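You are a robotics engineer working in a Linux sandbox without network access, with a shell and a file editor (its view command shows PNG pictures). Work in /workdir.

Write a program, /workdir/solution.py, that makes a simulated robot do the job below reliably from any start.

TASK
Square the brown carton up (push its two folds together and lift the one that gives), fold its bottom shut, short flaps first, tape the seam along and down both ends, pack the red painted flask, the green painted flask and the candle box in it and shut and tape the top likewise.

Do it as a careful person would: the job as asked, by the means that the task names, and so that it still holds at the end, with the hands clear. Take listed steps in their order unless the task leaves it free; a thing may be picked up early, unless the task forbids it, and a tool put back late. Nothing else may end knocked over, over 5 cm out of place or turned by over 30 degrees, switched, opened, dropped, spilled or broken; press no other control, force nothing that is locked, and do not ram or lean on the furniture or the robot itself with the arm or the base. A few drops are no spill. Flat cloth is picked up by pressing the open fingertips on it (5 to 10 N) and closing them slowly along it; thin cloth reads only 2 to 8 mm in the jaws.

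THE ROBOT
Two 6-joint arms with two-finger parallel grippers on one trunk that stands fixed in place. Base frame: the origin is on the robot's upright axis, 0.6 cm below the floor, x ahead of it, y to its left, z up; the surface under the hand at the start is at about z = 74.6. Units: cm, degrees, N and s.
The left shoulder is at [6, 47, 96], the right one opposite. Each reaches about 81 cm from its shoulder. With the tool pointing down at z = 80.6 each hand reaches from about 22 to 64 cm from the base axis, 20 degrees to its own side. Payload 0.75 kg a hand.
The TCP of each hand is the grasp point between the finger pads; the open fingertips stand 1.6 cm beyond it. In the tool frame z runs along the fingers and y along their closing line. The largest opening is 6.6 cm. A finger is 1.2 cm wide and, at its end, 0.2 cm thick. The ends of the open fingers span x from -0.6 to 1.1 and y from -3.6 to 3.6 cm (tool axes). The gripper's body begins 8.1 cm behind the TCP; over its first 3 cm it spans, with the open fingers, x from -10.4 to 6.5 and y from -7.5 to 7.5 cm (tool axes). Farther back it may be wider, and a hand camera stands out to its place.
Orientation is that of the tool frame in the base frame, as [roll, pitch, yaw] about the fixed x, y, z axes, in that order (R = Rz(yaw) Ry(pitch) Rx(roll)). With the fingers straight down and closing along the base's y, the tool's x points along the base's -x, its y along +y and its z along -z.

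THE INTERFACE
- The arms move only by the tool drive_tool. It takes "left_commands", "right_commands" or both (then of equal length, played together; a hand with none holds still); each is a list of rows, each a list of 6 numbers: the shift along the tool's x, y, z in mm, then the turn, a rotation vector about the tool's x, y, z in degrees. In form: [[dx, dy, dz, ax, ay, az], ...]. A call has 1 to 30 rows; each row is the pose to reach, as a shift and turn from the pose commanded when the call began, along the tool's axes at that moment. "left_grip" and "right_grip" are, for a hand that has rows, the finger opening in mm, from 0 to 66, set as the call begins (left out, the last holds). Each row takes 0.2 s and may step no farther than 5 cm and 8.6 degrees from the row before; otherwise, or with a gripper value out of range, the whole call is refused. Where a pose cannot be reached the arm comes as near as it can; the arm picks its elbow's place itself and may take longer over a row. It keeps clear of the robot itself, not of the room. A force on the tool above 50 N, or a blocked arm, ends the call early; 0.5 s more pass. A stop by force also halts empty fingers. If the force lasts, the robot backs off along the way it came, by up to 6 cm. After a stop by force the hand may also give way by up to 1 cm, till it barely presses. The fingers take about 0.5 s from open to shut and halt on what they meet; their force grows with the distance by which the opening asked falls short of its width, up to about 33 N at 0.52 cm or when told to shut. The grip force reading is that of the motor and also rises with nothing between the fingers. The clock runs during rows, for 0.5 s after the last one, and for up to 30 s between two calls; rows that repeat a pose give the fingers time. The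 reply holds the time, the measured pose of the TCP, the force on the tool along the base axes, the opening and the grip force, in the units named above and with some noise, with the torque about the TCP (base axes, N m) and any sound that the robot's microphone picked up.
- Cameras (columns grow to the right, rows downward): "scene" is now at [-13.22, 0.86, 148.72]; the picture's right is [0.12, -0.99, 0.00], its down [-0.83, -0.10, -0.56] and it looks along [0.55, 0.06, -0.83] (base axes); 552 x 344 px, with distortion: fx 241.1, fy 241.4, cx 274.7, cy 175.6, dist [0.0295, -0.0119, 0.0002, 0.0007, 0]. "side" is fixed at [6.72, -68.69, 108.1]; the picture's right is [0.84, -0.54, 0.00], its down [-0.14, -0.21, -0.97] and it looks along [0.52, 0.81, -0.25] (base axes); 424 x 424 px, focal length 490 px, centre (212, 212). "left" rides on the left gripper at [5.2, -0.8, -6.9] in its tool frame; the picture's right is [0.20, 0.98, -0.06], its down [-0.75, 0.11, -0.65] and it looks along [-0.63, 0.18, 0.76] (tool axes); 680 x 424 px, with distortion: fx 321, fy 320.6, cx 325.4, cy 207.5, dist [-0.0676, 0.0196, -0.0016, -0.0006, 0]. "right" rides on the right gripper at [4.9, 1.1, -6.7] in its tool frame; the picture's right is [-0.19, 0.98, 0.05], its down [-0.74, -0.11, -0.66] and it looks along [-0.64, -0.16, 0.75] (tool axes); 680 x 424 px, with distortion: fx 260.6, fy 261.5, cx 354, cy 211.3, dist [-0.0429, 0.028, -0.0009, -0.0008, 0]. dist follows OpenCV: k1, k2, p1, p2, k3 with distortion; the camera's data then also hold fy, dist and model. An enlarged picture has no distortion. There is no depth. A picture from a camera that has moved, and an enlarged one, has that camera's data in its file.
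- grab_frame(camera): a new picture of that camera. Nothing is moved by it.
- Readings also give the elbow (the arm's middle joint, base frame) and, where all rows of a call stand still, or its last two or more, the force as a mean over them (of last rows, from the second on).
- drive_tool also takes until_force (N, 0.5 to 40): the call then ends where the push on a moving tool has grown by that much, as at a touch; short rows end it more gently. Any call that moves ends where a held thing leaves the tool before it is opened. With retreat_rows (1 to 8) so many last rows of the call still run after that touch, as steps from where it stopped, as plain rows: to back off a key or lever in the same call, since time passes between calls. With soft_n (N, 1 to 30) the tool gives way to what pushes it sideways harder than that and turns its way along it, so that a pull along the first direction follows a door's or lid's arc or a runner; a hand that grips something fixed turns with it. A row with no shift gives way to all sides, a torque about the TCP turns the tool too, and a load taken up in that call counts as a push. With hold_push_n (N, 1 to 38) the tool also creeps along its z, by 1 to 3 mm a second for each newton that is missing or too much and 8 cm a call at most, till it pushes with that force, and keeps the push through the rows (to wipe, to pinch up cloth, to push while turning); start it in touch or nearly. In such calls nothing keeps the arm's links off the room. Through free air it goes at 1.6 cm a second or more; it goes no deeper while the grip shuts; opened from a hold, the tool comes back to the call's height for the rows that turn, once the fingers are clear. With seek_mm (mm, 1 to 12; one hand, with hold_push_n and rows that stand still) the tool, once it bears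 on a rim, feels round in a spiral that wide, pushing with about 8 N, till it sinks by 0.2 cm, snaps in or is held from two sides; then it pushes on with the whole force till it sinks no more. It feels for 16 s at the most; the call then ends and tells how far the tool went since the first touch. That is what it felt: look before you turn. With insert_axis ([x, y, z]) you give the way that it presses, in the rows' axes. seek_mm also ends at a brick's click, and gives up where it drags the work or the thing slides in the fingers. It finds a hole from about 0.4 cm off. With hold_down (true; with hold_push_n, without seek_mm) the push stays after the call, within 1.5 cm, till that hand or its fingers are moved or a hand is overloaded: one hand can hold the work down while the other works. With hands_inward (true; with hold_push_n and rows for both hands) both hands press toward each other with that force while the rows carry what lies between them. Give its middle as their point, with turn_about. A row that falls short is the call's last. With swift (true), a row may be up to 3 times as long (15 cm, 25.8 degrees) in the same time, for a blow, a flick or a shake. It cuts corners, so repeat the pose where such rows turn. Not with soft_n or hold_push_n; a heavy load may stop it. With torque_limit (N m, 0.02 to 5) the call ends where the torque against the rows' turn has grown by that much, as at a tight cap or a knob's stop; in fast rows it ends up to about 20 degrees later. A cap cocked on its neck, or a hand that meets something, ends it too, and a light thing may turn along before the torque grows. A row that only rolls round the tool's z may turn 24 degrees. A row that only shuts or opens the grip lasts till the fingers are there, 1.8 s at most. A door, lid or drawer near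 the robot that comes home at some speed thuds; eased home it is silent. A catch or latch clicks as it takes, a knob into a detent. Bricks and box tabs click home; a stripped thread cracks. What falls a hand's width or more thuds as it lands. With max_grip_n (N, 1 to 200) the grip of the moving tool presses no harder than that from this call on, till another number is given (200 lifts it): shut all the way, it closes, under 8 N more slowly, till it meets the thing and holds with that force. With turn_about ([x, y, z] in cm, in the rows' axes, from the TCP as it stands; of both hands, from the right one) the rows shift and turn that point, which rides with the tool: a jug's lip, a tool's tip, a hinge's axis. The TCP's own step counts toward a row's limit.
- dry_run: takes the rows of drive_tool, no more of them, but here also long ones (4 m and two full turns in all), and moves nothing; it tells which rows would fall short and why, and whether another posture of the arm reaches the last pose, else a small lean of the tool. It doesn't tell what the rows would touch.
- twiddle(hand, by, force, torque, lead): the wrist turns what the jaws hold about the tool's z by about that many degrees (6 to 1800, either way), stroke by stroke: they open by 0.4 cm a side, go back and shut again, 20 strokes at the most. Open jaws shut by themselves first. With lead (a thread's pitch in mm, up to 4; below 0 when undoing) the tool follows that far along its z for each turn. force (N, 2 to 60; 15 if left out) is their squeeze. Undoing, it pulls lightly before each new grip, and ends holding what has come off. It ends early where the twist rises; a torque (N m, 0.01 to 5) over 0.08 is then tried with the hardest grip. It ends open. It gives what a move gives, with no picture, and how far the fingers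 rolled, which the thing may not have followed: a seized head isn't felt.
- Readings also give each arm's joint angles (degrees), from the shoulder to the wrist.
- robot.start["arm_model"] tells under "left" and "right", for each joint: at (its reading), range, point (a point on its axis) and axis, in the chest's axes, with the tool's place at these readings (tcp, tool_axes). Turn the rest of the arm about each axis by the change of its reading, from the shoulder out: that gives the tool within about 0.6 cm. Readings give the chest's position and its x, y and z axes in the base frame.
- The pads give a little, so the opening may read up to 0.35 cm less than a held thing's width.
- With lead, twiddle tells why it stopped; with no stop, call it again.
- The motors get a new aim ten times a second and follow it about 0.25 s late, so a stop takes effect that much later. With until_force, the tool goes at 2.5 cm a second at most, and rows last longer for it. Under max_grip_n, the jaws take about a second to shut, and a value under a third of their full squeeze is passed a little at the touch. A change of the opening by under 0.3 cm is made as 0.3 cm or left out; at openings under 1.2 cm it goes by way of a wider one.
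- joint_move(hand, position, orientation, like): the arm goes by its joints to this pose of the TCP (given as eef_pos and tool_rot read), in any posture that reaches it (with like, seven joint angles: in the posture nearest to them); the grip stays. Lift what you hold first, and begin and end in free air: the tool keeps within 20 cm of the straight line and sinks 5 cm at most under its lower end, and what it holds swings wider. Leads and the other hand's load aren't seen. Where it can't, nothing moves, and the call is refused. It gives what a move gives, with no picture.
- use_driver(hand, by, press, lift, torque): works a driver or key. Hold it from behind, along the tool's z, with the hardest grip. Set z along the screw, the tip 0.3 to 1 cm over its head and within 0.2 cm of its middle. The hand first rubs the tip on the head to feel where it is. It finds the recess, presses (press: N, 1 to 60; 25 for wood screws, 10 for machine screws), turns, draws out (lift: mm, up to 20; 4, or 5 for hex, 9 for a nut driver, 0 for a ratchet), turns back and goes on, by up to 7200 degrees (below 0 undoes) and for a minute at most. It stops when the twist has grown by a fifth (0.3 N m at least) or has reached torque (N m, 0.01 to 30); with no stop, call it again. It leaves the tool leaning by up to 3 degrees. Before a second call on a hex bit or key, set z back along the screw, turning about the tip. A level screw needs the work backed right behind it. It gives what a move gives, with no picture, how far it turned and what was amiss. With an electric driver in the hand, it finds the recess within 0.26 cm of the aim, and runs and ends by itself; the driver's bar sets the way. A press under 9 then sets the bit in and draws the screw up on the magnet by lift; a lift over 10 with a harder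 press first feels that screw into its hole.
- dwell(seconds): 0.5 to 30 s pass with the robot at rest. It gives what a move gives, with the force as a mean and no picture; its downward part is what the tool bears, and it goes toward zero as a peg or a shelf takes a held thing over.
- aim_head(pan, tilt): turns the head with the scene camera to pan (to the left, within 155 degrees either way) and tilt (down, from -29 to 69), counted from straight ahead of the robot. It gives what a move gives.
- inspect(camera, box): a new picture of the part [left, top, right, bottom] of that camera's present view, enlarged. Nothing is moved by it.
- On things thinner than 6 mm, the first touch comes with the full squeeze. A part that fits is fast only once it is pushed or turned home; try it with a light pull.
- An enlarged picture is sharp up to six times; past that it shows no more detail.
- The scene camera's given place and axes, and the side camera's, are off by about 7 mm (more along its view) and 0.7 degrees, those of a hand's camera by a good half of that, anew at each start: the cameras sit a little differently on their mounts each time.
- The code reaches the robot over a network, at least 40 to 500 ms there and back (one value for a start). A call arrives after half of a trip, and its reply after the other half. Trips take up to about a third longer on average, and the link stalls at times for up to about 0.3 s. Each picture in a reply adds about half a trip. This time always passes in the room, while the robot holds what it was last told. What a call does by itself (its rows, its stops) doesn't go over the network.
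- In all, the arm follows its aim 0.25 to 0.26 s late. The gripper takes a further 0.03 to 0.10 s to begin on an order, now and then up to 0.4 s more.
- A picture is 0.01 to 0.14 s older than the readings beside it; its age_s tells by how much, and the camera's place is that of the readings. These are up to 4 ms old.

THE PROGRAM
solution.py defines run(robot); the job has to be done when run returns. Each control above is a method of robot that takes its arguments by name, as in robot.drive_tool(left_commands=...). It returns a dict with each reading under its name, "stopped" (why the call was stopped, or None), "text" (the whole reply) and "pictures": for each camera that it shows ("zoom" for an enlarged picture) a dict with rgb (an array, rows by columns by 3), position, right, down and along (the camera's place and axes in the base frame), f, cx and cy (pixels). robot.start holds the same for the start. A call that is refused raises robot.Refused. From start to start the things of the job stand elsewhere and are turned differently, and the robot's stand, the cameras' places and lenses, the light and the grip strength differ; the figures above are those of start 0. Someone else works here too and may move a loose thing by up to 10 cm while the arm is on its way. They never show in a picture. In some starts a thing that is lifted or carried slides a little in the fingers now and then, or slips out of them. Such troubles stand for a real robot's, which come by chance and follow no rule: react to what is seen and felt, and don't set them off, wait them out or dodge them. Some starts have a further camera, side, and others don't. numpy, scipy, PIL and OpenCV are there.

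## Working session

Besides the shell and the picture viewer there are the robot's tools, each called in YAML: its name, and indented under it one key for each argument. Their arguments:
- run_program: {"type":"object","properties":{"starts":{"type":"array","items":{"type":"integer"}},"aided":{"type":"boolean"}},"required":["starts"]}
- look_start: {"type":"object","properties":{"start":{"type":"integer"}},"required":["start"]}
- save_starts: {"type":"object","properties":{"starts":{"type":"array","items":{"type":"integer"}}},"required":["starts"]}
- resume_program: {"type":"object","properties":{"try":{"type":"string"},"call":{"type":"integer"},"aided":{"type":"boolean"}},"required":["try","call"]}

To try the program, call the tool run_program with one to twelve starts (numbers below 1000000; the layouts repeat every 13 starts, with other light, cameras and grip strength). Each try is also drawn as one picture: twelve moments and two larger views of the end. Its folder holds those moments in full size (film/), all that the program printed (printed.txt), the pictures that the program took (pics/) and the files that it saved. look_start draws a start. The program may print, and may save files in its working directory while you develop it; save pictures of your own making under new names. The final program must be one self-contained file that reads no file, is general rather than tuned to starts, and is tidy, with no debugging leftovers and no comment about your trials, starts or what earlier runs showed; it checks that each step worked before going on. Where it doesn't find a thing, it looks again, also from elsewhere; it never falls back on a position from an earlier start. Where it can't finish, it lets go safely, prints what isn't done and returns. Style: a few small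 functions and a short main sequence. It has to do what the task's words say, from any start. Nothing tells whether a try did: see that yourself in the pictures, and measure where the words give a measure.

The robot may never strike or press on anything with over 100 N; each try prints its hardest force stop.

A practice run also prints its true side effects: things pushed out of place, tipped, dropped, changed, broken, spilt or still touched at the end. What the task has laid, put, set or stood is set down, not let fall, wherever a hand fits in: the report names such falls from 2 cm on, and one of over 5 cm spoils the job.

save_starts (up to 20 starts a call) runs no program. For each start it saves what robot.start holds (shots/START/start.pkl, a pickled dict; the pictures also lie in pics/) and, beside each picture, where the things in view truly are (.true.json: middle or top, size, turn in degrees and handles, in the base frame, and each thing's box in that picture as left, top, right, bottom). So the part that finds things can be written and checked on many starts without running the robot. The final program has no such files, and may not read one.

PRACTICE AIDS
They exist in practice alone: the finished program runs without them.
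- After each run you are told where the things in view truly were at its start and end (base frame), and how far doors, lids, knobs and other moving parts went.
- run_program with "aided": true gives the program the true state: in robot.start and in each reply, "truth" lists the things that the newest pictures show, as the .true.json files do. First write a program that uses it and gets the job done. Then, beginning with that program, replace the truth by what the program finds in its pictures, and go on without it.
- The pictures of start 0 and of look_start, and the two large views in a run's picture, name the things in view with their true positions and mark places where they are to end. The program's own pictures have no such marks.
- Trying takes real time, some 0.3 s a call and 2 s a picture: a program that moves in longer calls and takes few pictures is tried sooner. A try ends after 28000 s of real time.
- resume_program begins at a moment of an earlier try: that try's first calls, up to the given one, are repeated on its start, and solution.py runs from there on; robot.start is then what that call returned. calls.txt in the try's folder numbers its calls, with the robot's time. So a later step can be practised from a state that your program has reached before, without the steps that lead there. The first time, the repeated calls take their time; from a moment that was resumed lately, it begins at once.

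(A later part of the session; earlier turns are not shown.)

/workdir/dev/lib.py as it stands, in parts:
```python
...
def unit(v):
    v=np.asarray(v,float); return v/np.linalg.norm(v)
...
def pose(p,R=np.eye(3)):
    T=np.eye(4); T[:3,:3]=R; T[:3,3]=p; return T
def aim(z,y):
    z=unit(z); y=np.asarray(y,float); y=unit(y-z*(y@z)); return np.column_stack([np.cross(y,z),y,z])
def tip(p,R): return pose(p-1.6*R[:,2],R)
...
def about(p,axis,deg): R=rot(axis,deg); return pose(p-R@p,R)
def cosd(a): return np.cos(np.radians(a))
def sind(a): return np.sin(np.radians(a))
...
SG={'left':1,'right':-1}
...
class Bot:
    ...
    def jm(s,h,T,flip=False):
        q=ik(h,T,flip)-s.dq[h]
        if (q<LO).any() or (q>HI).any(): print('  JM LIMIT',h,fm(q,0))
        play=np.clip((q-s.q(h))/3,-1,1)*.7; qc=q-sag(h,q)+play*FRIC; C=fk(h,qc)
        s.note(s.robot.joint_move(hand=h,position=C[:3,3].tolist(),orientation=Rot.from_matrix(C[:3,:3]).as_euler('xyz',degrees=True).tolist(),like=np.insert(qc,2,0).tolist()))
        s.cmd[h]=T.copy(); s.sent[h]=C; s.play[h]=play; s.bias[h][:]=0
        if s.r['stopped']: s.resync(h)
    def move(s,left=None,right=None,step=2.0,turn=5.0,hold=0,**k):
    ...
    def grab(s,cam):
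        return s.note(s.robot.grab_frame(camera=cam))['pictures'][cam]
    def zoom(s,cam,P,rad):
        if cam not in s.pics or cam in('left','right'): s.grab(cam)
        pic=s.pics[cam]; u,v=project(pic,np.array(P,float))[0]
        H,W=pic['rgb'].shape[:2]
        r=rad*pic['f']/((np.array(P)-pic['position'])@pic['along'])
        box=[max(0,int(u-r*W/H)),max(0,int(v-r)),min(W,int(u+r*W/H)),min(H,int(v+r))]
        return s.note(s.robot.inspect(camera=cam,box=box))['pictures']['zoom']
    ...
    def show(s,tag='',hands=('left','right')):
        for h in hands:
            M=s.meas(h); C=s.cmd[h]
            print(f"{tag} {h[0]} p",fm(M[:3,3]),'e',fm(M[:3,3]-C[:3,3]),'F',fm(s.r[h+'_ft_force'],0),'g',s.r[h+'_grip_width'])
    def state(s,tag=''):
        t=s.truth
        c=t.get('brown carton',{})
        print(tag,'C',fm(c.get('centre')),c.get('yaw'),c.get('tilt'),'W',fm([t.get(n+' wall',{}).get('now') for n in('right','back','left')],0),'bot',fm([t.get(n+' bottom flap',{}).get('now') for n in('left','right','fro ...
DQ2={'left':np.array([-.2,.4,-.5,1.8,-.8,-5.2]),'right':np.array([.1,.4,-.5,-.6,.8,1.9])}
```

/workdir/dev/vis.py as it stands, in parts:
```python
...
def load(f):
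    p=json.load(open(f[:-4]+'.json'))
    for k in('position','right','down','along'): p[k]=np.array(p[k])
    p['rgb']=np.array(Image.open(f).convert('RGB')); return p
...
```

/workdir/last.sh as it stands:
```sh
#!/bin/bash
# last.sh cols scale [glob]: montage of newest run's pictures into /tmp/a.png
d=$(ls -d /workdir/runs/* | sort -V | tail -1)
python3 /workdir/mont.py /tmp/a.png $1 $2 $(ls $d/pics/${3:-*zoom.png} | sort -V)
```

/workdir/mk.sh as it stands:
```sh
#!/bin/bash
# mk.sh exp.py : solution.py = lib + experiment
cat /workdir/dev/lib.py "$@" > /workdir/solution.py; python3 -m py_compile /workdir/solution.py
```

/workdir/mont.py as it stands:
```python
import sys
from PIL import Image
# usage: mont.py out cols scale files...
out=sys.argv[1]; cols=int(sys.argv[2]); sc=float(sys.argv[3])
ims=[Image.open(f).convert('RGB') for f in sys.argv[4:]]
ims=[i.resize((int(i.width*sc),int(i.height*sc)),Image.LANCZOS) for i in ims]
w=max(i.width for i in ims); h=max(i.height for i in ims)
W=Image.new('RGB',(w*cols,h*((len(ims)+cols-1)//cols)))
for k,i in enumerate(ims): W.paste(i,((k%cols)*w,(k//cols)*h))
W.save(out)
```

resume_program:
  try: "014_start2"
  call: 22
  aided: true

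```text
start 2: the program ran to its end; ended at 70 s after 19 calls; force stops 0; side effects: none; picture: runs/018_start2/film.png
truly, at the start (base frame, cm): brown carton middle [45.2, -2.1, 75.1], turned -90.0 degrees; red painted flask middle [49.3, 22.9, 77.1], turned 73.0 degrees; brown carton inside top [41.2, -2.1, 82.8], turned -90.0 degrees; green painted flask middle [41.1, 27.8, 77.1], turned -84.0 degrees; candle box middle [57.5, 23.0, 77.0], turned -122.0 degrees; order tray middle [49.0, 24.3, 75.8], turned -99.0 degrees; brown carton back bottom flap middle [36.7, -17.1, 76.0], turned to 0.0 degrees (shut 90.0, open 0.0); brown carton front bottom flap middle [36.8, -2.1, 75.1], turned to 0.0 degrees (shut 90.0, open 0.0); brown carton left bottom flap middle [37.2, 0.4, 75.8], turned to 0.0 degrees (shut 90.0, open 0.0); brown carton right bottom flap middle [37.1, -19.6, 75.4], turned to -0.0 degrees (shut 90.0, open 0.0); brown carton back wall middle [45.1, -17.1, 76.0], turned to 178.0 degrees (shut 90.0, open 0.0); brown carton left wall middle [45.2, 0.4, 75.8], turned to 2.0 degrees (shut 90.0, open 0.0); brown carton back top flap middle [53.5, -17.2, 76.0], turned to 0.0 degrees (shut 90.0, open 0.0); brown carton left top flap middle [53.2, 0.3, 75.8], turned to 0.0 degrees (shut 90.0, open 0.0); brown carton front top flap middle [53.6, -2.2, 75.1], turned to 0.0 degrees (shut 90.0, open 0.0); checked cloth middle [71.2, 49.9, 77.0], its own corners [[78.0, 49.3, 78.0], [76.5, 41.9, 75.1], [77.1, 43.8, 77.8], [67.5, 60.9, 75.0]], 22% lying open
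truly, at the end (base frame, cm): brown carton middle [44.6, -1.4, 75.1], turned -88.0 degrees; red painted flask middle [49.3, 22.9, 77.1], turned 73.0 degrees; brown carton inside top [40.6, -1.5, 82.8], turned -88.0 degrees; green painted flask middle [41.1, 27.8, 77.1], turned -84.0 degrees; candle box middle [57.5, 23.0, 77.0], turned -122.0 degrees; brown carton back wall middle [44.7, -3.2, 90.4], turned to 96.8 degrees (shut 90.0, open 0.0); brown carton back top flap middle [53.0, -2.9, 90.4], turned to 0.1 degrees (shut 90.0, open 0.0); brown carton back bottom flap middle [36.3, -3.4, 90.4], turned to 0.1 degrees (shut 90.0, open 0.0); brown carton right wall middle [45.0, -12.5, 82.7], turned to 83.2 degrees (shut 90.0, open 0.0); brown carton right top flap middle [53.0, -12.2, 82.7], turned to -0.0 degrees (shut 90.0, open 0.0); brown carton right bottom flap middle [37.0, -12.7, 82.7], turned to -0.0 degrees (shut 90.0, open 0.0); order tray middle [49.0, 24.3, 75.8], turned -99.0 degrees; brown carton left wall middle [44.3, 7.9, 82.8], turned to 83.2 degrees (shut 90.0, open 0.0); brown carton left top flap middle [52.3, 8.1, 82.8], turned to 0.0 degrees (shut 90.0, open 0.0); brown carton front top flap middle [53.0, -1.1, 75.1], turned to 0.1 degrees (shut 90.0, open 0.0); brown carton left bottom flap middle [36.3, 7.6, 82.8], turned to 0.0 degrees (shut 90.0, open 0.0)
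truly, parts that move: brown carton back bottom flap turns from 90 (shut) to 0 (open) degrees: 0 at the start, 0 to 0.1 on the way, 0.1 at the end; brown carton front bottom flap turns from 90 (shut) to 0 (open) degrees: 0 at the start, 0 to 1.3 on the way, 1.2 at the end; brown carton left bottom flap turns from 90 (shut) to 0 (open) degrees: 0 at the start, 0 to 0 on the way, 0 at the end; brown carton right bottom flap turns from 90 (shut) to 0 (open) degrees: -0 at the start, -0 to -0 on the way, -0 at the end; brown carton back wall turns from 90 (shut) to 0 (open) degrees: 178 at the start, 45 to 178 on the way, 96.8 at the end; brown carton left wall turns from 90 (shut) to 0 (open) degrees: 2 at the start, 2 to 135 on the way, 83.2 at the end; brown carton back top flap turns from 90 (shut) to 0 (open) degrees: 0 at the start, 0 to 0.1 on the way, 0.1 at the end; brown carton left top flap turns from 90 (shut) to 0 (open) degrees: 0 at the start, 0 to 0 on the way, 0 at the end
left away r p 46.4,-12.6,91.5 e 1.2,-0.8,1.6 F -4,-8,15 g 4.97
left away C 45.4,0.4,75.1 -86.0 0 W 81,99,81 bot 0,-0,0,0 top 0,-0,0,0
105 r p 45.6,-6.5,91.4 e 0.4,0.3,0.9 F -5,-5,10 g 4.93
105 C 45.4,0.4,75.2 -86.0 1 W 105,75,105 bot 0,-0,1,0 top 0,-0,0,0
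120 r p 45.1,-2.9,88.6 e -0.1,0.2,-0.4 F -8,-7,2 g 5.0
120 C 44.9,-1.7,75.1 -86.0 0 W 129,51,129 bot 0,-0,1,0 top 0,-0,0,0
  LIMIT right 48,65,14,1,100,-43 48,60,23,1,96,-44
135 r p 45.1,-1.6,87.6 e -0.1,-1.6,1.0 F -3,-6,18 g 5.04
135 C 44.9,-1.8,75.1 -86.0 0 W 135,45,135 bot 0,-0,1,0 top 0,-0,0,0
  LIMIT right 50,67,14,1,98,-42 50,67,14,1,98,-42
120 r p 45.1,-2.9,89.5 e -0.1,0.2,-0.5 F 6,6,0 g 5.0
120 C 44.6,-1.8,75.1 -86.0 0 W 127,53,127 bot 0,-0,1,0 top 0,-0,0,0
105 r p 45.1,-6.5,90.9 e -0.1,0.2,-0.6 F 13,12,2 g 5.0
105 C 44.6,-1.4,75.1 -88.0 0 W 111,69,111 bot 0,-0,1,0 top 0,-0,0,0
90 r p 45.3,-10.4,91.7 e 0.1,0.2,-0.3 F 10,9,4 g 5.0
90 C 44.6,-1.4,75.1 -88.0 0 W 96,84,96 bot 0,-0,1,0 top 0,-0,0,0
rel r p 45.3,-10.6,95.8 e 0.1,-0.0,-1.2 F -2,-2,-3 g 5.0
rel C 44.6,-1.4,75.1 -88.0 0 W 83,97,83 bot 0,-0,1,0 top 0,-0,0,0
20s r p 45.3,-10.6,96.0 e 0.1,0.0,-1.0 F -2,-2,-4 g 5.0
20s C 44.6,-1.4,75.1 -88.0 0 W 83,97,83 bot 0,-0,1,0 top 0,-0,0,0
```

```bash
cd /workdir && ./last.sh 5 .6
```

```text
(no output)
```

View /tmp/a.png

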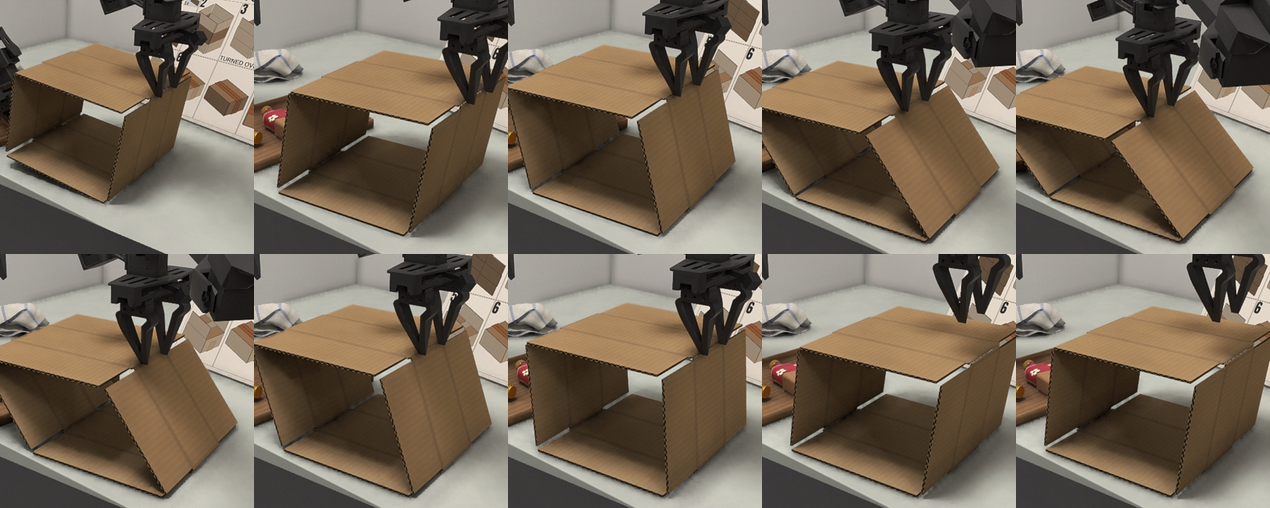

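```bash
cd /workdir
python3 - <<'EOF'
import json,glob
d=json.load(open(glob.glob('shots/2/pics/*scene*.true.json')[0]))
L=d if isinstance(d,list) else d.get('things',d)
for t in L:
    if t['name'] in('brown carton','brown carton inside','brown carton left wall','brown carton back top flap','red painted flask'): print(t)
print([t['name'] for t in L])
EOF
tail -3 runs/018_start2/calls.txt; cat dev/an2.py; cat dev/an3.py; cat dev/vis.py
```

```text
{'name': 'brown carton', 'centre': [45.2, -2.1, 75.1], 'size': [20.0, 9.1, 0.4], 'yaw': -90.0, 'tilt': 0, 'foot_top_z': [74.9, 75.3]}
{'name': 'red painted flask', 'centre': [49.3, 22.9, 77.1], 'size': [12.4, 5.7, 3.2], 'yaw': 73.0, 'tilt': 0, 'foot_top_z': [75.5, 78.7], 'box': [262, 139, 293, 161]}
{'name': 'brown carton inside', 'top': [41.2, -2.1, 82.8], 'size': [18.8, 13.8], 'yaw': -90.0}
{'name': 'brown carton left wall', 'centre': [45.2, 0.4, 75.8], 'moves': 'turns', 'axis': [-1.0, 0.01, 0.0], 'pivot': [45.2, -7.1, 75.8], 'now': 2.0, 'shut_open': [90.0, 0.0], 'box': [311, 156, 355, 181]}
{'name': 'brown carton back top flap', 'centre': [53.5, -17.2, 76.0], 'handles': [[56.5, -17.2, 76.0]], 'moves': 'turns', 'axis': [0.01, 1.0, 0.0], 'pivot': [49.7, -17.2, 76.0], 'now': 0.0, 'shut_open': [90.0, 0.0], 'box': [356, 147, 409, 172]}
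['brown carton', 'red painted flask', 'brown carton inside', 'green painted flask', 'candle box', 'order tray', 'brown carton back bottom flap', 'brown carton front bottom flap', 'brown carton left bottom flap', 'brown carton right bottom flap', 'brown carton back wall', 'brown carton left wall', 'brown carton back top flap', 'brown carton left top flap', 'brown carton front top flap', 'checked cloth']
39 49.0 s inspect
40 69.8 s dwell
41 69.9 s inspect
import sys; sys.path.insert(0,'/workdir/dev')
from vis import *
from scipy.optimize import least_squares
from scipy.ndimage import map_coordinates
def ztop(u): return 1.23 if u>5 else 1.23-(5-u)*0.035
segs=[]
for s in(1,-1):
    segs+=[((5.5,12.07*s),(24.5,12.07*s),(0,s)),((-9.5,11.72*s),(4.5,11.72*s),(0,s)),((24.7,5*s),(24.7,11.8*s),(1,0)),((-9.7,5*s),(-9.7,11.5*s),(-1,0)),((5.3,5*s),(5.3,11.5*s),(-1,0)),((4.7,5*s),(4.7,11.5*s),(1,0))]
segs+=[((25,-4),(25,4),(1,0)),((-10,-4),(-10,4),(-1,0))]
pts=[];nrm=[];slot=[]
for a,b,n in segs:
    for t in np.linspace(0,1,int(np.hypot(a[0]-b[0],a[1]-b[1])*1.5)):
        x,y=np.array(a)*(1-t)+np.array(b)*t; pts.append([x,y,ztop(x)]); nrm.append([*n,0]); slot.append(n[1]==0 and abs(x-5)<1)
pts=np.array(pts); nrm=np.array(nrm); slot=np.array(slot)
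def moved(pic,x,about):
    R=Rot.from_rotvec(x[3:],degrees=True).as_matrix(); p=dict(pic)
    p['position']=about+R@(pic['position']-about)+x[:3]
    for k in('right','down','along'): p[k]=R@pic[k]
    return p
def fit(pic,P,N,about):
    im=cv2.GaussianBlur(pic['rgb'].astype(np.float32),(0,0),.8)
    x=np.zeros(6)
    L=np.log(im+8)
    uv=project(pic,P.mean(0)+(P-P.mean(0))*.5); ok=(uv[:,0]>0)&(uv[:,0]<im.shape[1]-1)&(uv[:,1]>0)&(uv[:,1]<im.shape[0]-1)
    cs=L[uv[ok,1].astype(int),uv[ok,0].astype(int)]; cs=cs[cs[:,0]-cs[:,2]>.25]; ref=np.median(cs,0)
    D=L-ref; lum=D.mean(2); ch=np.linalg.norm(D-lum[...,None],axis=2)
    S=np.exp(-(ch/.14)**2-(np.minimum(lum+.1,0)/.35)**2).astype(np.float32)
    dark=cv2.dilate(cv2.morphologyEx(((im.max(2)<90)&(im[...,0]-im[...,2]<18)).astype(np.uint8),cv2.MORPH_OPEN,np.ones((9,9))),np.ones((7,7)))
    for w in(40,40,30,20,12,8,5,4,3):
        p=moved(pic,x,about); uv=project(p,P); n=project(p,P+.1*N)-uv; t=project(p,P+.1*np.cross(Z,N))-uv
        t/=np.linalg.norm(t,axis=1)[:,None]; n-=t*(n*t).sum(1)[:,None]; n/=np.linalg.norm(n,axis=1)[:,None]
        s=np.arange(-w,w+.1,.25); q=uv[:,None]+s[None,:,None]*n[:,None]-.5
        if w>8:
            Sb=cv2.GaussianBlur(cv2.morphologyEx(S,cv2.MORPH_CLOSE,np.ones((11,11))),(0,0),1.5); g=-np.gradient(map_coordinates(Sb,[q[...,1],q[...,0]],order=1,mode='nearest'),axis=1); th=.02
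        else:
            g=np.linalg.norm([np.gradient(map_coordinates(im[...,k],[q[...,1],q[...,0]],order=3,mode='nearest'),axis=1) for k in range(3)],axis=0); th=2
            Sp=map_coordinates(S,[q[...,1],q[...,0]],order=1,mode='nearest'); g*=np.minimum.accumulate(np.c_[np.repeat(Sp[:,:1],6,1),Sp[:,:-6]],axis=1)>.5
        k=g.argmax(1); e=uv+s[k][:,None]*n
        ok=(g.max(1)>th)&(e[:,0]>3)&(e[:,0]<im.shape[1]-3)&(e[:,1]>3)&(e[:,1]<im.shape[0]-3)&(k>0)&(k<len(s)-1)
        if w>8: ok&=~slot
        ok[ok]&=dark[e[ok,1].astype(int),e[ok,0].astype(int)]==0
        r=least_squares(lambda x:np.r_[((project(moved(pic,x,about),P[ok])-e[ok])*n[ok]).sum(1),x[:3]*w/4,x[3:]*w/30],x,loss='soft_l1',f_scale=w/8); x=r.x
    vis=pic['rgb'].copy()
    for a in project(moved(pic,x,about),P): cv2.circle(vis,(int(a[0]),int(a[1])),1,(255,0,0),-1)
    for a in project(pic,P): cv2.circle(vis,(int(a[0]),int(a[1])),1,(0,0,255),-1)
    return x,np.median(abs(r.fun[:-6])),ok.mean(),vis
if __name__=='__main__':
  out={}
  for f in sorted(glob.glob('runs/006*/cal.pkl')):
    D=pickle.load(open(f,'rb')); T=D['truth']
    c=np.array(T['brown carton']['centre']); c[2]=T['brown carton']['foot_top_z'][0]
    d=np.array(T['back wall']['pivot'])-np.array(T['left wall']['centre']); d[2]=0; u=unit(d); R=np.c_[u,np.cross(Z,u),Z]
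    P=c+pts@R.T; N=nrm@R.T; V=[]
    for l in D['log']:
        if l['pic'] is None: continue
        h=l['h']; x,res,fr,vis=fit(l['pic'],P,N,np.array(l['r'][h+'_eef_pos'])); V.append(vis[::2,::2])
        Rt=Rot.from_euler('xyz',l['r'][h+'_tool_rot'],degrees=True).as_matrix()
        out.setdefault((f[14:16],h),[]).append((x,res,fr,l['r'][h+'_joint angles'],Rt))
        if '36' in f: print(h[0],'base',fm(x),' tool',fm(np.r_[x[:3]@Rt,x[3:]@Rt]),f'{res:.2f} {fr:.2f}','q',fm(l['r'][h+'_joint angles'],0))
  pickle.dump(out,open('/tmp/errs.pkl','wb'))
  save(tile(V[::3],4))
import sys; sys.path.insert(0,'/workdir/dev')
from vis import *
out=pickle.load(open('/tmp/errs.pkl','rb'))
for mode in(0,1):
  for (s,h),L in out.items():
    A=[];y=[]
    for x,res,fr,q,Rt in L:
        if res>.4: continue
        T,F=fk(h,q,True)
        Jm=np.array([np.r_[np.radians(1)*np.cross(a,T[:3,3]-o),a] for o,a in F]).T
        g=np.array([np.cross((F[3][0] if j<3 else T[:3,3])-o,-Z)@a/30 for j,(o,a) in enumerate(F)])
        A.append(np.c_[Jm,np.r_[Rt,np.zeros((3,3))],np.r_[np.zeros((3,3)),Rt],(Jm*g)[:,1:5],np.r_[np.eye(3),np.zeros((3,3))]]); y.append(x)
    A=np.vstack(A); y=np.concatenate(y); w=np.tile([1/.1]*3+[1/.2]*3,len(y)//6)
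    pr=np.diag(1/np.array([3]*6+[1]*3+[.3]*3+[1 if mode else 1e-3]*4+[1 if mode else .1]*3))
    p=np.linalg.lstsq(np.r_[A*w[:,None],pr],np.r_[y*w,np.zeros(len(pr))],rcond=None)[0]
    r=(A@p-y).reshape(-1,6)
    print(s,h[0],len(r),'dq',fm(p[:6]),'tool',fm(p[6:12]),'sag',fm(p[12:16]),'base',fm(p[16:]),'res',fm(r.std(0),2))
import sys; sys.path.insert(0,'/workdir/dev')
from lib import *
import pickle,glob
from PIL import Image
def load(f):
    p=json.load(open(f[:-4]+'.json'))
    for k in('position','right','down','along'): p[k]=np.array(p[k])
    p['rgb']=np.array(Image.open(f).convert('RGB')); return p
def rect(pic,o,a,b,wa,wb,ppc):
    i,j=np.meshgrid(np.arange(int(wa*ppc)),np.arange(int(wb*ppc)))
    P=o+(i.reshape(-1,1)/ppc)*a+(j.reshape(-1,1)/ppc)*b
    uv=project(pic,P).reshape(*i.shape,2).astype(np.float32)
    return cv2.remap(pic['rgb'],uv[...,0]-.5,uv[...,1]-.5,cv2.INTER_CUBIC)
def grid(im,ppc,a0,b0,sa=1,sb=1,every=2):
    im=im.copy()
    for k in range(0,int(im.shape[1]/ppc)+1):
        for m in range(0,int(im.shape[0]/ppc)+1):
            cv2.circle(im,(int(k*ppc),int(m*ppc)),1,(0,0,255),-1)
        if k%every==0: cv2.putText(im,str(a0+sa*k),(int(k*ppc)-5,12),0,.4,(0,0,255))
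    for m in range(0,int(im.shape[0]/ppc)+1,every): cv2.putText(im,str(b0+sb*m),(0,int(m*ppc)+4),0,.4,(0,0,255))
    return im
def save(im,f='/tmp/a.png'): Image.fromarray(im).save(f)
def tile(ims,cols):
    h=max(i.shape[0] for i in ims); w=max(i.shape[1] for i in ims)
    W=np.zeros((h*((len(ims)+cols-1)//cols),w*cols,3),np.uint8)
    for k,i in enumerate(ims): W[(k//cols)*h:(k//cols)*h+i.shape[0],(k%cols)*w:(k%cols)*w+i.shape[1]]=i
    return W
```

```bash
cd /workdir && cat > dev/box.py <<'EOF'
def where(b,cam='scene'):
    b.truth={}; b.grab(cam); t=b.truth
    th=[t[n]['now'] if n!='back wall' else 180-t[n]['now'] for n in('left wall','right wall','back wall') if n in t]; th=th[0] if th else 90
    e=np.array([cosd(th),0,sind(th)]); r=10*X+.18*np.array([sind(th),0,-cosd(th)])
    W={'front':-7.5*e-.18*Z,'back':7.5*e+.18*Z,'right':r,'left':-r}; A=[];B=[]
    if 'brown carton' in t: A.append(W['front']); B.append(t['brown carton']['centre'])
    for n,w in W.items():
        if n+' wall' in t: A.append(w); B.append(t[n+' wall']['centre'])
        for m,s in(('top',1),('bottom',-1)):
            if f'{n} {m} flap' in t: A.append(w+s*Y*(4.2 if n in('left','right') else 4.55)); B.append(t[f'{n} {m} flap']['pivot'])
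    A=np.array(A); B=np.array(B); R=Rot.align_vectors(B-B.mean(0),A-A.mean(0))[0].as_matrix()
    return pose(B.mean(0)-R@A.mean(0),R),th
def lean(d,a,y=None,rev=False):
    y=np.cross(d,Z) if y is None else y
    return aim(d*sind(a)-Z*cosd(a),y if rev else -y)
def quarter(b,c,s,half,dest,s2,sign,table,t=48):
    def hands(c,s,a,gap):
        T=about(c,s,a*sign)
        return {h:T@tip(c+sg*s*(half+gap),lean(-sg*s,t,rev=True)) for h,sg in SG.items()}
    def go(L,**k): b.move(**{h:[x[h] for x in L] for h in SG},**k)
    for h,T in hands(c+10*Z,s,-45,6).items(): b.jm(h,T)
    go([hands(c,s,-45,3)],left_grip=55,right_grip=55)
    go([hands(c,s,-45,-.8)],step=.7); b.show('sq')
    up=np.r_[c[:2],table+16]; up2=np.r_[dest[:2],table+16]
    go([hands(up,s,-45,-.8)]+[hands(up+(up2-up)*k,unit(s+(s2-s)*k),-45+90*k,-.8) for k in np.linspace(0,1,19)[1:]],step=1.2,turn=6); b.show('up')
    b.zoom('side',dest,20); b.state('up')
    go([hands(dest,s2,45,-.8)],step=.7); b.show('down')
    b.zoom('side',dest,20); b.state('down')
    go([hands(dest,s2,45,4),hands(dest+10*Z,s2,45,7)],step=1)
EOF
cat > dev/e7.py <<'EOF'
def run(robot):
    b=Bot(robot,DQ2); table=74.9
    C,th=where(b); u=C[:3,0]; v=C[:3,1]; c=C[:3,3]; o=c-7.5*cosd(th)*u; o[2]=table
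    def top(a,dz): return tip(o+u*(8.5+15*cosd(a))+Z*(.72+15*sind(a)+dz),lean(-u,20))
    b.jm('right',top(th,3))
    b.move(right=top(th,-1.2),step=.7)
    b.move(right=[top(a,-1.2 if a<125 else -.3) for a in(95,105,115,125,135,141)],step=.7); b.grab('scene'); b.state('over'); b.show('',['right'])
    b.move(right=[top(a,.3) for a in(130,120,110,100,90)]+[top(90,4)],step=1)
    C,th=where(b); b.state('rel'); u=C[:3,0]; c=C[:3,3]
    quarter(b,c,-u,10.4,np.array([44,-8,table+12.2]),Y,1,table)
    b.zoom('side',[44,-8,87],20); b.state('end')
EOF
./mk.sh dev/box.py dev/e7.py
```

```text
(no output)
```

resume_program:
  try: "018_start2"
  call: 40
  aided: true

```text
start 2: the program ran to its end; ended at 105 s after 18 calls; force stops 0; side effects: none; picture: runs/019_start2/film.png
truly, at the start (base frame, cm): brown carton middle [45.2, -2.1, 75.1], turned -90.0 degrees; red painted flask middle [49.3, 22.9, 77.1], turned 73.0 degrees; brown carton inside top [41.2, -2.1, 82.8], turned -90.0 degrees; green painted flask middle [41.1, 27.8, 77.1], turned -84.0 degrees; candle box middle [57.5, 23.0, 77.0], turned -122.0 degrees; order tray middle [49.0, 24.3, 75.8], turned -99.0 degrees; brown carton back bottom flap middle [36.7, -17.1, 76.0], turned to 0.0 degrees (shut 90.0, open 0.0); brown carton front bottom flap middle [36.8, -2.1, 75.1], turned to 0.0 degrees (shut 90.0, open 0.0); brown carton left bottom flap middle [37.2, 0.4, 75.8], turned to 0.0 degrees (shut 90.0, open 0.0); brown carton right bottom flap middle [37.1, -19.6, 75.4], turned to -0.0 degrees (shut 90.0, open 0.0); brown carton back wall middle [45.1, -17.1, 76.0], turned to 178.0 degrees (shut 90.0, open 0.0); brown carton left wall middle [45.2, 0.4, 75.8], turned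 to 2.0 degrees (shut 90.0, open 0.0); brown carton back top flap middle [53.5, -17.2, 76.0], turned to 0.0 degrees (shut 90.0, open 0.0); brown carton left top flap middle [53.2, 0.3, 75.8], turned to 0.0 degrees (shut 90.0, open 0.0); brown carton front top flap middle [53.6, -2.2, 75.1], turned to 0.0 degrees (shut 90.0, open 0.0); checked cloth middle [71.2, 49.9, 77.0], its own corners [[78.0, 49.3, 78.0], [76.5, 41.9, 75.1], [77.1, 43.8, 77.8], [67.5, 60.9, 75.0]], 22% lying open
truly, at the end (base frame, cm): brown carton middle [29.3, -5.4, 87.1], turned -64.0 degrees; red painted flask middle [49.3, 22.9, 77.1], turned 73.0 degrees; brown carton inside top [36.2, -2.0, 91.0], turned -64.0 degrees; green painted flask middle [41.1, 27.8, 77.1], turned -84.0 degrees; candle box middle [57.5, 23.0, 77.0], turned -122.0 degrees; brown carton right bottom flap middle [41.4, -14.1, 95.1], turned to 0.0 degrees (shut 90.0, open 0.0); brown carton left bottom flap middle [32.6, 4.2, 95.1], turned to 0.0 degrees (shut 90.0, open 0.0); brown carton back bottom flap middle [44.6, -4.5, 95.5], turned to 0.1 degrees (shut 90.0, open 0.0); brown carton right wall middle [41.4, -14.1, 87.1], turned to 66.6 degrees (shut 90.0, open 0.0); brown carton left wall middle [32.6, 4.2, 87.1], turned to 66.6 degrees (shut 90.0, open 0.0); brown carton back wall middle [44.6, -4.5, 87.1], turned to 113.4 degrees (shut 90.0, open 0.0); brown carton right top flap middle [41.4, -14.1, 79.1], turned to -0.0 degrees (shut 90.0, open 0.0); brown carton front bottom flap middle [29.4, -5.4, 95.5], turned to 1.2 degrees (shut 90.0, open 0.0); brown carton left top flap middle [32.6, 4.2, 79.1], turned to 0.0 degrees (shut 90.0, open 0.0); brown carton back top flap middle [44.6, -4.5, 78.7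], turned to 0.0 degrees (shut 90.0, open 0.0); red tape gun middle [47.0, -41.7, 77.8], turned -9.0 degrees
truly, parts that move: brown carton back bottom flap turns from 90 (shut) to 0 (open) degrees: 0 at the start, 0 to 0.1 on the way, 0.1 at the end; brown carton front bottom flap turns from 90 (shut) to 0 (open) degrees: 0 at the start, 0 to 1.3 on the way, 1.2 at the end; brown carton left bottom flap turns from 90 (shut) to 0 (open) degrees: 0 at the start, 0 to 0 on the way, 0 at the end; brown carton right bottom flap turns from 90 (shut) to 0 (open) degrees: -0 at the start, -0 to -0 on the way, 0 at the end; brown carton back wall turns from 90 (shut) to 0 (open) degrees: 178 at the start, 45 to 178 on the way, 113.4 at the end; brown carton left wall turns from 90 (shut) to 0 (open) degrees: 2 at the start, 2 to 135 on the way, 66.6 at the end; brown carton back top flap turns from 90 (shut) to 0 (open) degrees: 0 at the start, 0 to 0.1 on the way, 0 at the end; brown carton left top flap turns from 90 (shut) to 0 (open) degrees: 0 at the start, 0 to 0 on the way, 0 at the end
over C 45.4,-0.4,75.1 -89.0 0 W 135,45,135 bot 0,-0,1,0 top 0,-0,0,0
 r p 45.3,1.1,87.9 e 0.8,-0.1,1.6 F -9,-10,13 g 5.04
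rel C 44.5,-1.6,75.1 -88.0 0 W 89,91,89 bot -,-0,1,0 top 0,-0,0,0
sq l p 44.3,10.0,83.2 e 0.9,1.1,-0.4 F -4,8,3 g 5.51
sq r p 45.3,-14.0,83.0 e 1.1,-1.4,-0.6 F -4,-9,3 g 5.51
up l p 44.9,3.0,91.6 e 0.2,0.2,-0.1 F -10,7,1 g 5.51
up r p 44.9,-18.9,91.5 e 0.1,-0.1,-0.2 F -8,-2,1 g 5.51
up C 29.6,-4.6,87.1 -64.0 90 W 63,117,63 bot 0,0,1,0 top 0,-0,2,0
down l p 44.9,2.9,87.6 e 0.1,0.1,-0.2 F 2,-1,3 g 5.51
down r p 44.9,-19.0,87.6 e 0.1,-0.2,-0.3 F 2,0,2 g 5.51
down C 29.4,-5.4,87.1 -64.0 90 W 66,114,66 bot 0,0,1,0 top 0,-0,2,0
end C 29.3,-5.4,87.1 -64.0 90 W 67,113,67 bot 0,0,1,0 top 0,-0,2,0
```

```bash
cd /workdir && ./last.sh 5 .8
```

```text
(no output)
```

View /tmp/a.png

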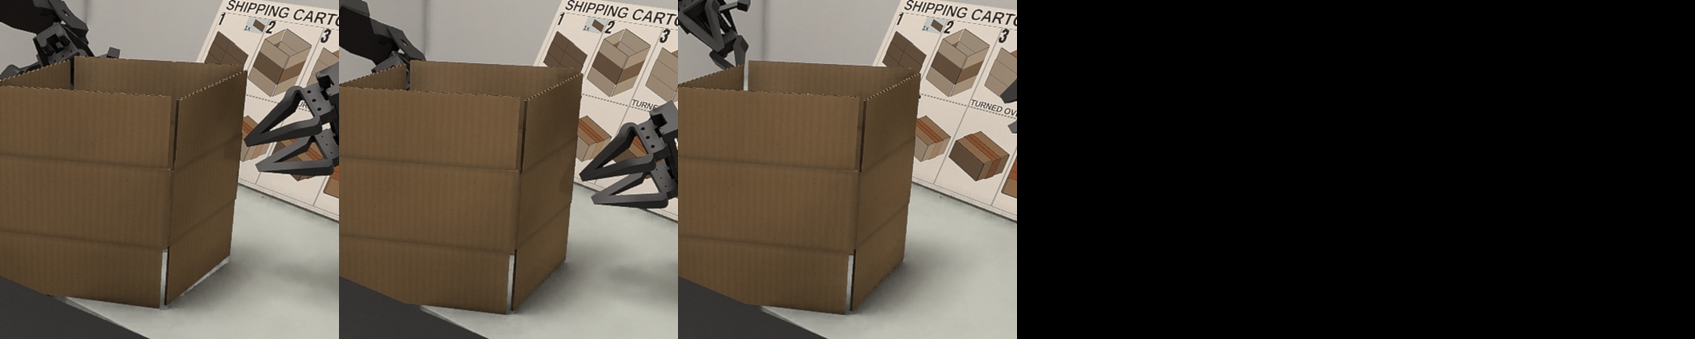

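```bash
cd /workdir && ls runs/019_start2/film | head -20; tail -18 runs/019_start2/calls.txt | tr '\n' ';'
```

```text
00_24s.png
01_34s.png
02_39s.png
03_45s.png
04_70s.png
05_70s.png
06_79s.png
07_84s.png
08_89s.png
09_99s.png
10_105s.png
11_105s.png
41 69.9 s grab_frame;42 71.4 s joint_move;43 73.2 s drive_tool;44 78.7 s drive_tool;45 78.8 s grab_frame;46 83.5 s drive_tool;47 83.7 s grab_frame;48 86.2 s joint_move;49 88.8 s joint_move;50 90.7 s drive_tool;51 92.8 s drive_tool;52 98.5 s drive_tool;53 98.7 s grab_frame;54 98.9 s inspect;55 100.8 s drive_tool;56 101.0 s inspect;57 105.0 s drive_tool;58 105.1 s inspect;
```

View /workdir/runs/019_start2/film.png

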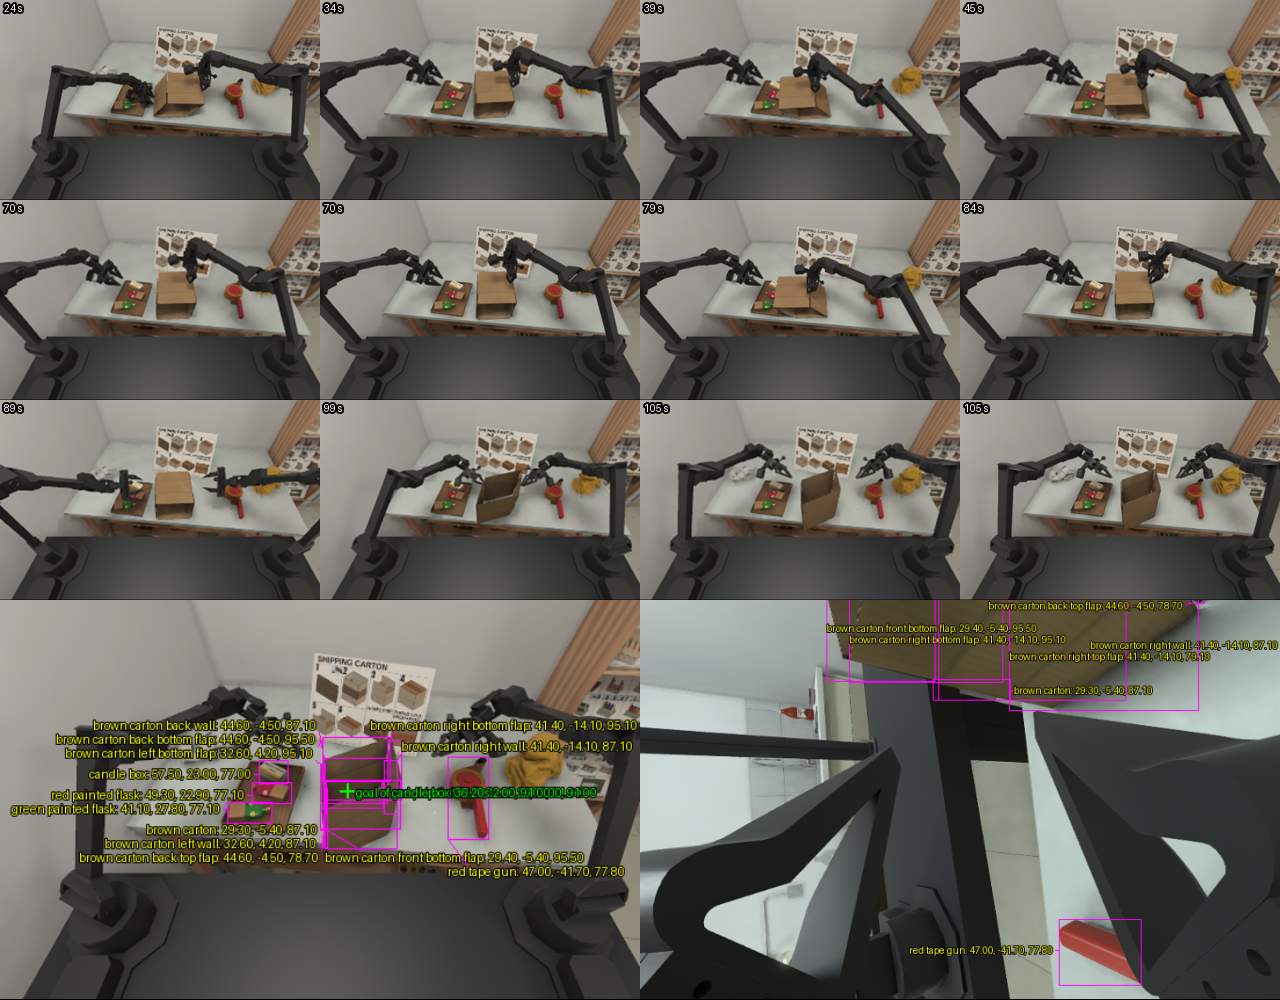

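```bash
cd /workdir && cat > dev/e7.py <<'EOF'
def run(robot):
    b=Bot(robot,DQ2); table=74.9
    C,th=where(b); u=C[:3,0]; v=C[:3,1]; c=C[:3,3]; o=c-7.5*cosd(th)*u; o[2]=table
    P=lambda a,bb,z: o+a*u+bb*v+z*Z
    R=lean(-u,55,rev=True)
    b.jm('right',tip(P(14,0,19),R)); b.move(right=tip(P(13,0,13),R))
    for x in(9.5,7.5,5.5,3.5,13):
        b.move(right=tip(P(x,0,12),R),step=.7); b.grab('scene'); b.state(x)
    b.move(right=tip(P(14,-10.5,7.5),R),right_grip=0)
    for x in(8,6,4,2,13):
        b.move(right=tip(P(x,-10.5,7.5),R),step=.7); b.grab('scene'); b.state(('flap',x))
    C,th=where(b); u=C[:3,0]; v=C[:3,1]; c=C[:3,3]; o=c-7.5*cosd(th)*u; o[2]=table
    R=lean(-u,20,rev=True)
    b.move(right=[tip(P(14,-10.5,20),R),tip(P(0,-10.5,20),R)])
    for a in(15,30,50,-20):
        b.move(right=tip(P(0,-4.55-6*cosd(a),15.8-6*sind(a)),R),step=.7); b.grab('scene'); b.state(('top',a))
EOF
./mk.sh dev/box.py dev/e7.py
```

```text
(no output)
```

resume_program:
  try: "019_start2"
  call: 47
  aided: true

```text
start 2: the program ran to its end; ended at 123 s after 34 calls; force stops 0; side effects: none; picture: runs/020_start2/film.png
truly, at the start (base frame, cm): brown carton middle [45.2, -2.1, 75.1], turned -90.0 degrees; red painted flask middle [49.3, 22.9, 77.1], turned 73.0 degrees; brown carton inside top [41.2, -2.1, 82.8], turned -90.0 degrees; green painted flask middle [41.1, 27.8, 77.1], turned -84.0 degrees; candle box middle [57.5, 23.0, 77.0], turned -122.0 degrees; order tray middle [49.0, 24.3, 75.8], turned -99.0 degrees; brown carton back bottom flap middle [36.7, -17.1, 76.0], turned to 0.0 degrees (shut 90.0, open 0.0); brown carton front bottom flap middle [36.8, -2.1, 75.1], turned to 0.0 degrees (shut 90.0, open 0.0); brown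 carton left bottom flap middle [37.2, 0.4, 75.8], turned to 0.0 degrees (shut 90.0, open 0.0); brown carton right bottom flap middle [37.1, -19.6, 75.4], turned to -0.0 degrees (shut 90.0, open 0.0); brown carton back wall middle [45.1, -17.1, 76.0], turned to 178.0 degrees (shut 90.0, open 0.0); brown carton left wall middle [45.2, 0.4, 75.8], turned to 2.0 degrees (shut 90.0, open 0.0); brown carton back top flap middle [53.5, -17.2, 76.0], turned to 0.0 degrees (shut 90.0, open 0.0); brown carton left top flap middle [53.2, 0.3, 75.8], turned to 0.0 degrees (shut 90.0, open 0.0); brown carton front top flap middle [53.6, -2.2, 75.1], turned to 0.0 degrees (shut 90.0, open 0.0); checked cloth middle [71.2, 49.9, 77.0], its own corners [[78.0, 49.3, 78.0], [76.5, 41.9, 75.1], [77.1, 43.8, 77.8], [67.5, 60.9, 75.0]], 22% lying open
truly, at the end (base frame, cm): brown carton middle [44.5, 4.4, 75.1], turned -99.0 degrees; red painted flask middle [49.4, 23.1, 77.1], turned 73.0 degrees; brown carton inside top [40.5, 5.0, 82.8], turned -99.0 degrees; green painted flask middle [41.1, 28.0, 77.1], turned -85.0 degrees; candle box middle [57.5, 23.2, 77.0], turned -123.0 degrees; brown carton back bottom flap middle [36.3, 5.3, 89.4], turned to 16.5 degrees (shut 90.0, open 0.0); brown carton back wall middle [44.4, 4.0, 90.5], turned to 91.6 degrees (shut 90.0, open 0.0); brown carton right bottom flap middle [34.9, -4.6, 82.8], turned to 0.4 degrees (shut 90.0, open 0.0); brown carton left bottom flap middle [38.1, 15.5, 82.8], turned to 0.2 degrees (shut 90.0, open 0.0); brown carton left wall middle [46.0, 14.3, 82.8], turned to 88.4 degrees (shut 90.0, open 0.0); brown carton right wall middle [42.8, -5.9, 82.8], turned to 88.4 degrees (shut 90.0, open 0.0); brown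 carton front bottom flap middle [36.2, 5.7, 75.2], turned to 1.3 degrees (shut 90.0, open 0.0); brown carton back top flap middle [52.7, 2.7, 90.5], turned to 0.1 degrees (shut 90.0, open 0.0); order tray middle [49.0, 24.5, 75.8], turned -99.0 degrees; brown carton left top flap middle [53.9, 13.0, 82.8], turned to 0.8 degrees (shut 90.0, open 0.0); brown carton right top flap middle [50.7, -7.1, 82.8], turned to -0.0 degrees (shut 90.0, open 0.0)
truly, parts that move: brown carton back bottom flap turns from 90 (shut) to 0 (open) degrees: 0 at the start, 0 to 38.5 on the way, 16.5 at the end; brown carton front bottom flap turns from 90 (shut) to 0 (open) degrees: 0 at the start, 0 to 2 on the way, 1.3 at the end; brown carton left bottom flap turns from 90 (shut) to 0 (open) degrees: 0 at the start, 0 to 0.2 on the way, 0.2 at the end; brown carton right bottom flap turns from 90 (shut) to 0 (open) degrees: -0 at the start, -0 to 0.4 on the way, 0.4 at the end; brown carton back wall turns from 90 (shut) to 0 (open) degrees: 178 at the start, 45 to 178 on the way, 91.6 at the end; brown carton left wall turns from 90 (shut) to 0 (open) degrees: 2 at the start, 2 to 135 on the way, 88.4 at the end; brown carton back top flap turns from 90 (shut) to 0 (open) degrees: 0 at the start, 0 to 0.1 on the way, 0.1 at the end; brown carton left top flap turns from 90 (shut) to 0 (open) degrees: 0 at the start, 0 to 0.8 on the way, 0.8 at the end
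9.5 C 44.4,0.0,75.1 -88.0 0 W 89,91,89 bot 0,-0,1,0 top 0,-0,0,0
7.5 C 44.4,2.0,75.1 -88.0 0 W 89,91,89 bot 0,-0,1,0 top 0,-0,0,0
5.5 C 44.0,2.7,75.1 -90.0 0 W 95,85,95 bot 0,-0,1,0 top 0,-0,0,0
3.5 C 43.6,3.0,75.1 -92.0 0 W 104,76,104 bot 0,-0,1,0 top 1,-0,0,0
13 C 43.6,3.0,75.1 -92.0 0 W 89,91,89 bot 0,-0,1,0 top 1,-0,0,0
('flap', 8) C 43.6,3.0,75.1 -92.0 0 W 89,91,89 bot 0,-0,1,0 top 1,-0,0,0
('flap', 6) C 43.6,3.0,75.1 -92.0 0 W 89,91,89 bot 0,-0,1,0 top 1,-0,0,0
('flap', 4) C 43.6,4.0,75.1 -96.0 0 W 89,91,89 bot 0,0,1,0 top 1,-0,0,0
('flap', 2) C 43.5,4.6,75.1 -99.0 0 W 95,85,95 bot 0,0,1,0 top 1,-0,0,0
('flap', 13) C 43.5,4.6,75.1 -99.0 0 W 89,91,89 bot 0,0,1,0 top 1,-0,0,0
('top', 15) C 43.5,4.6,75.2 -99.0 1 W 89,91,89 bot 0,0,1,10 top 1,-0,-,0
('top', 30) C 43.5,4.6,75.3 -99.0 2 W 90,90,90 bot 0,0,2,20 top 1,-0,-,0
('top', 50) C 43.5,4.6,75.2 -99.0 1 W 91,89,91 bot 0,0,1,38 top 1,-0,-,0
('top', -20) C 44.5,4.4,75.1 -99.0 0 W 88,92,88 bot 0,0,1,16 top 1,-0,-,0
```

```bash
cd /workdir && python3 - <<'EOF'
s=open('dev/box.py').read()
i=s.index('def quarter')
s=s[:i]+'''def quarter(b,c,s,half,dest,s2,sign,table,t=48,sq=-.2):
    def hands(c,s,a,gap):
        T=about(c,s,a*sign)
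        return {h:T@tip(c+sg*s*(half+gap),lean(-sg*s,t,rev=True)) for h,sg in SG.items()}
    def go(L,**k): b.move(**{h:[x[h] for x in L] for h in SG},**k)
    def look(tag): b.show(tag); b.zoom('side',dest,22); b.state(tag)
    for h,T in hands(c+10*Z,s,-45,6).items(): b.jm(h,T)
    go([hands(c,s,-45,3)],left_grip=66,right_grip=66)
    go([hands(c,s,-45,sq)],step=.7); look('sq')
    up=np.r_[c[:2],table+16]; up2=np.r_[dest[:2],table+16]
    go([hands(up,s,-45,sq)],step=1); look('up')
    for K in np.linspace(0,1,19)[1:].reshape(3,6):
        go([hands(up+(up2-up)*k,unit(s+(s2-s)*k),-45+90*k,sq) for k in K],step=1.2,turn=6); look(k)
    go([hands(dest,s2,45,sq)],step=.7); look('down')
    go([hands(dest,s2,45,4),hands(dest+10*Z,s2,45,7)],step=1)
'''.replace('look(k)','look("k")')
open('dev/box.py','w').write(s)
EOF
cat > dev/e7.py <<'EOF'
def run(robot):
    b=Bot(robot,DQ2); table=74.9
    C,th=where(b); b.state('rel'); u=C[:3,0]; c=C[:3,3]; print(C)
    quarter(b,c,-u,10.4,np.array([46,-8,table+12.2]),Y,1,table)
    b.zoom('side',[44,-8,87],20); b.state('end')
EOF
./mk.sh dev/box.py dev/e7.py
```

```text
(no output)
```

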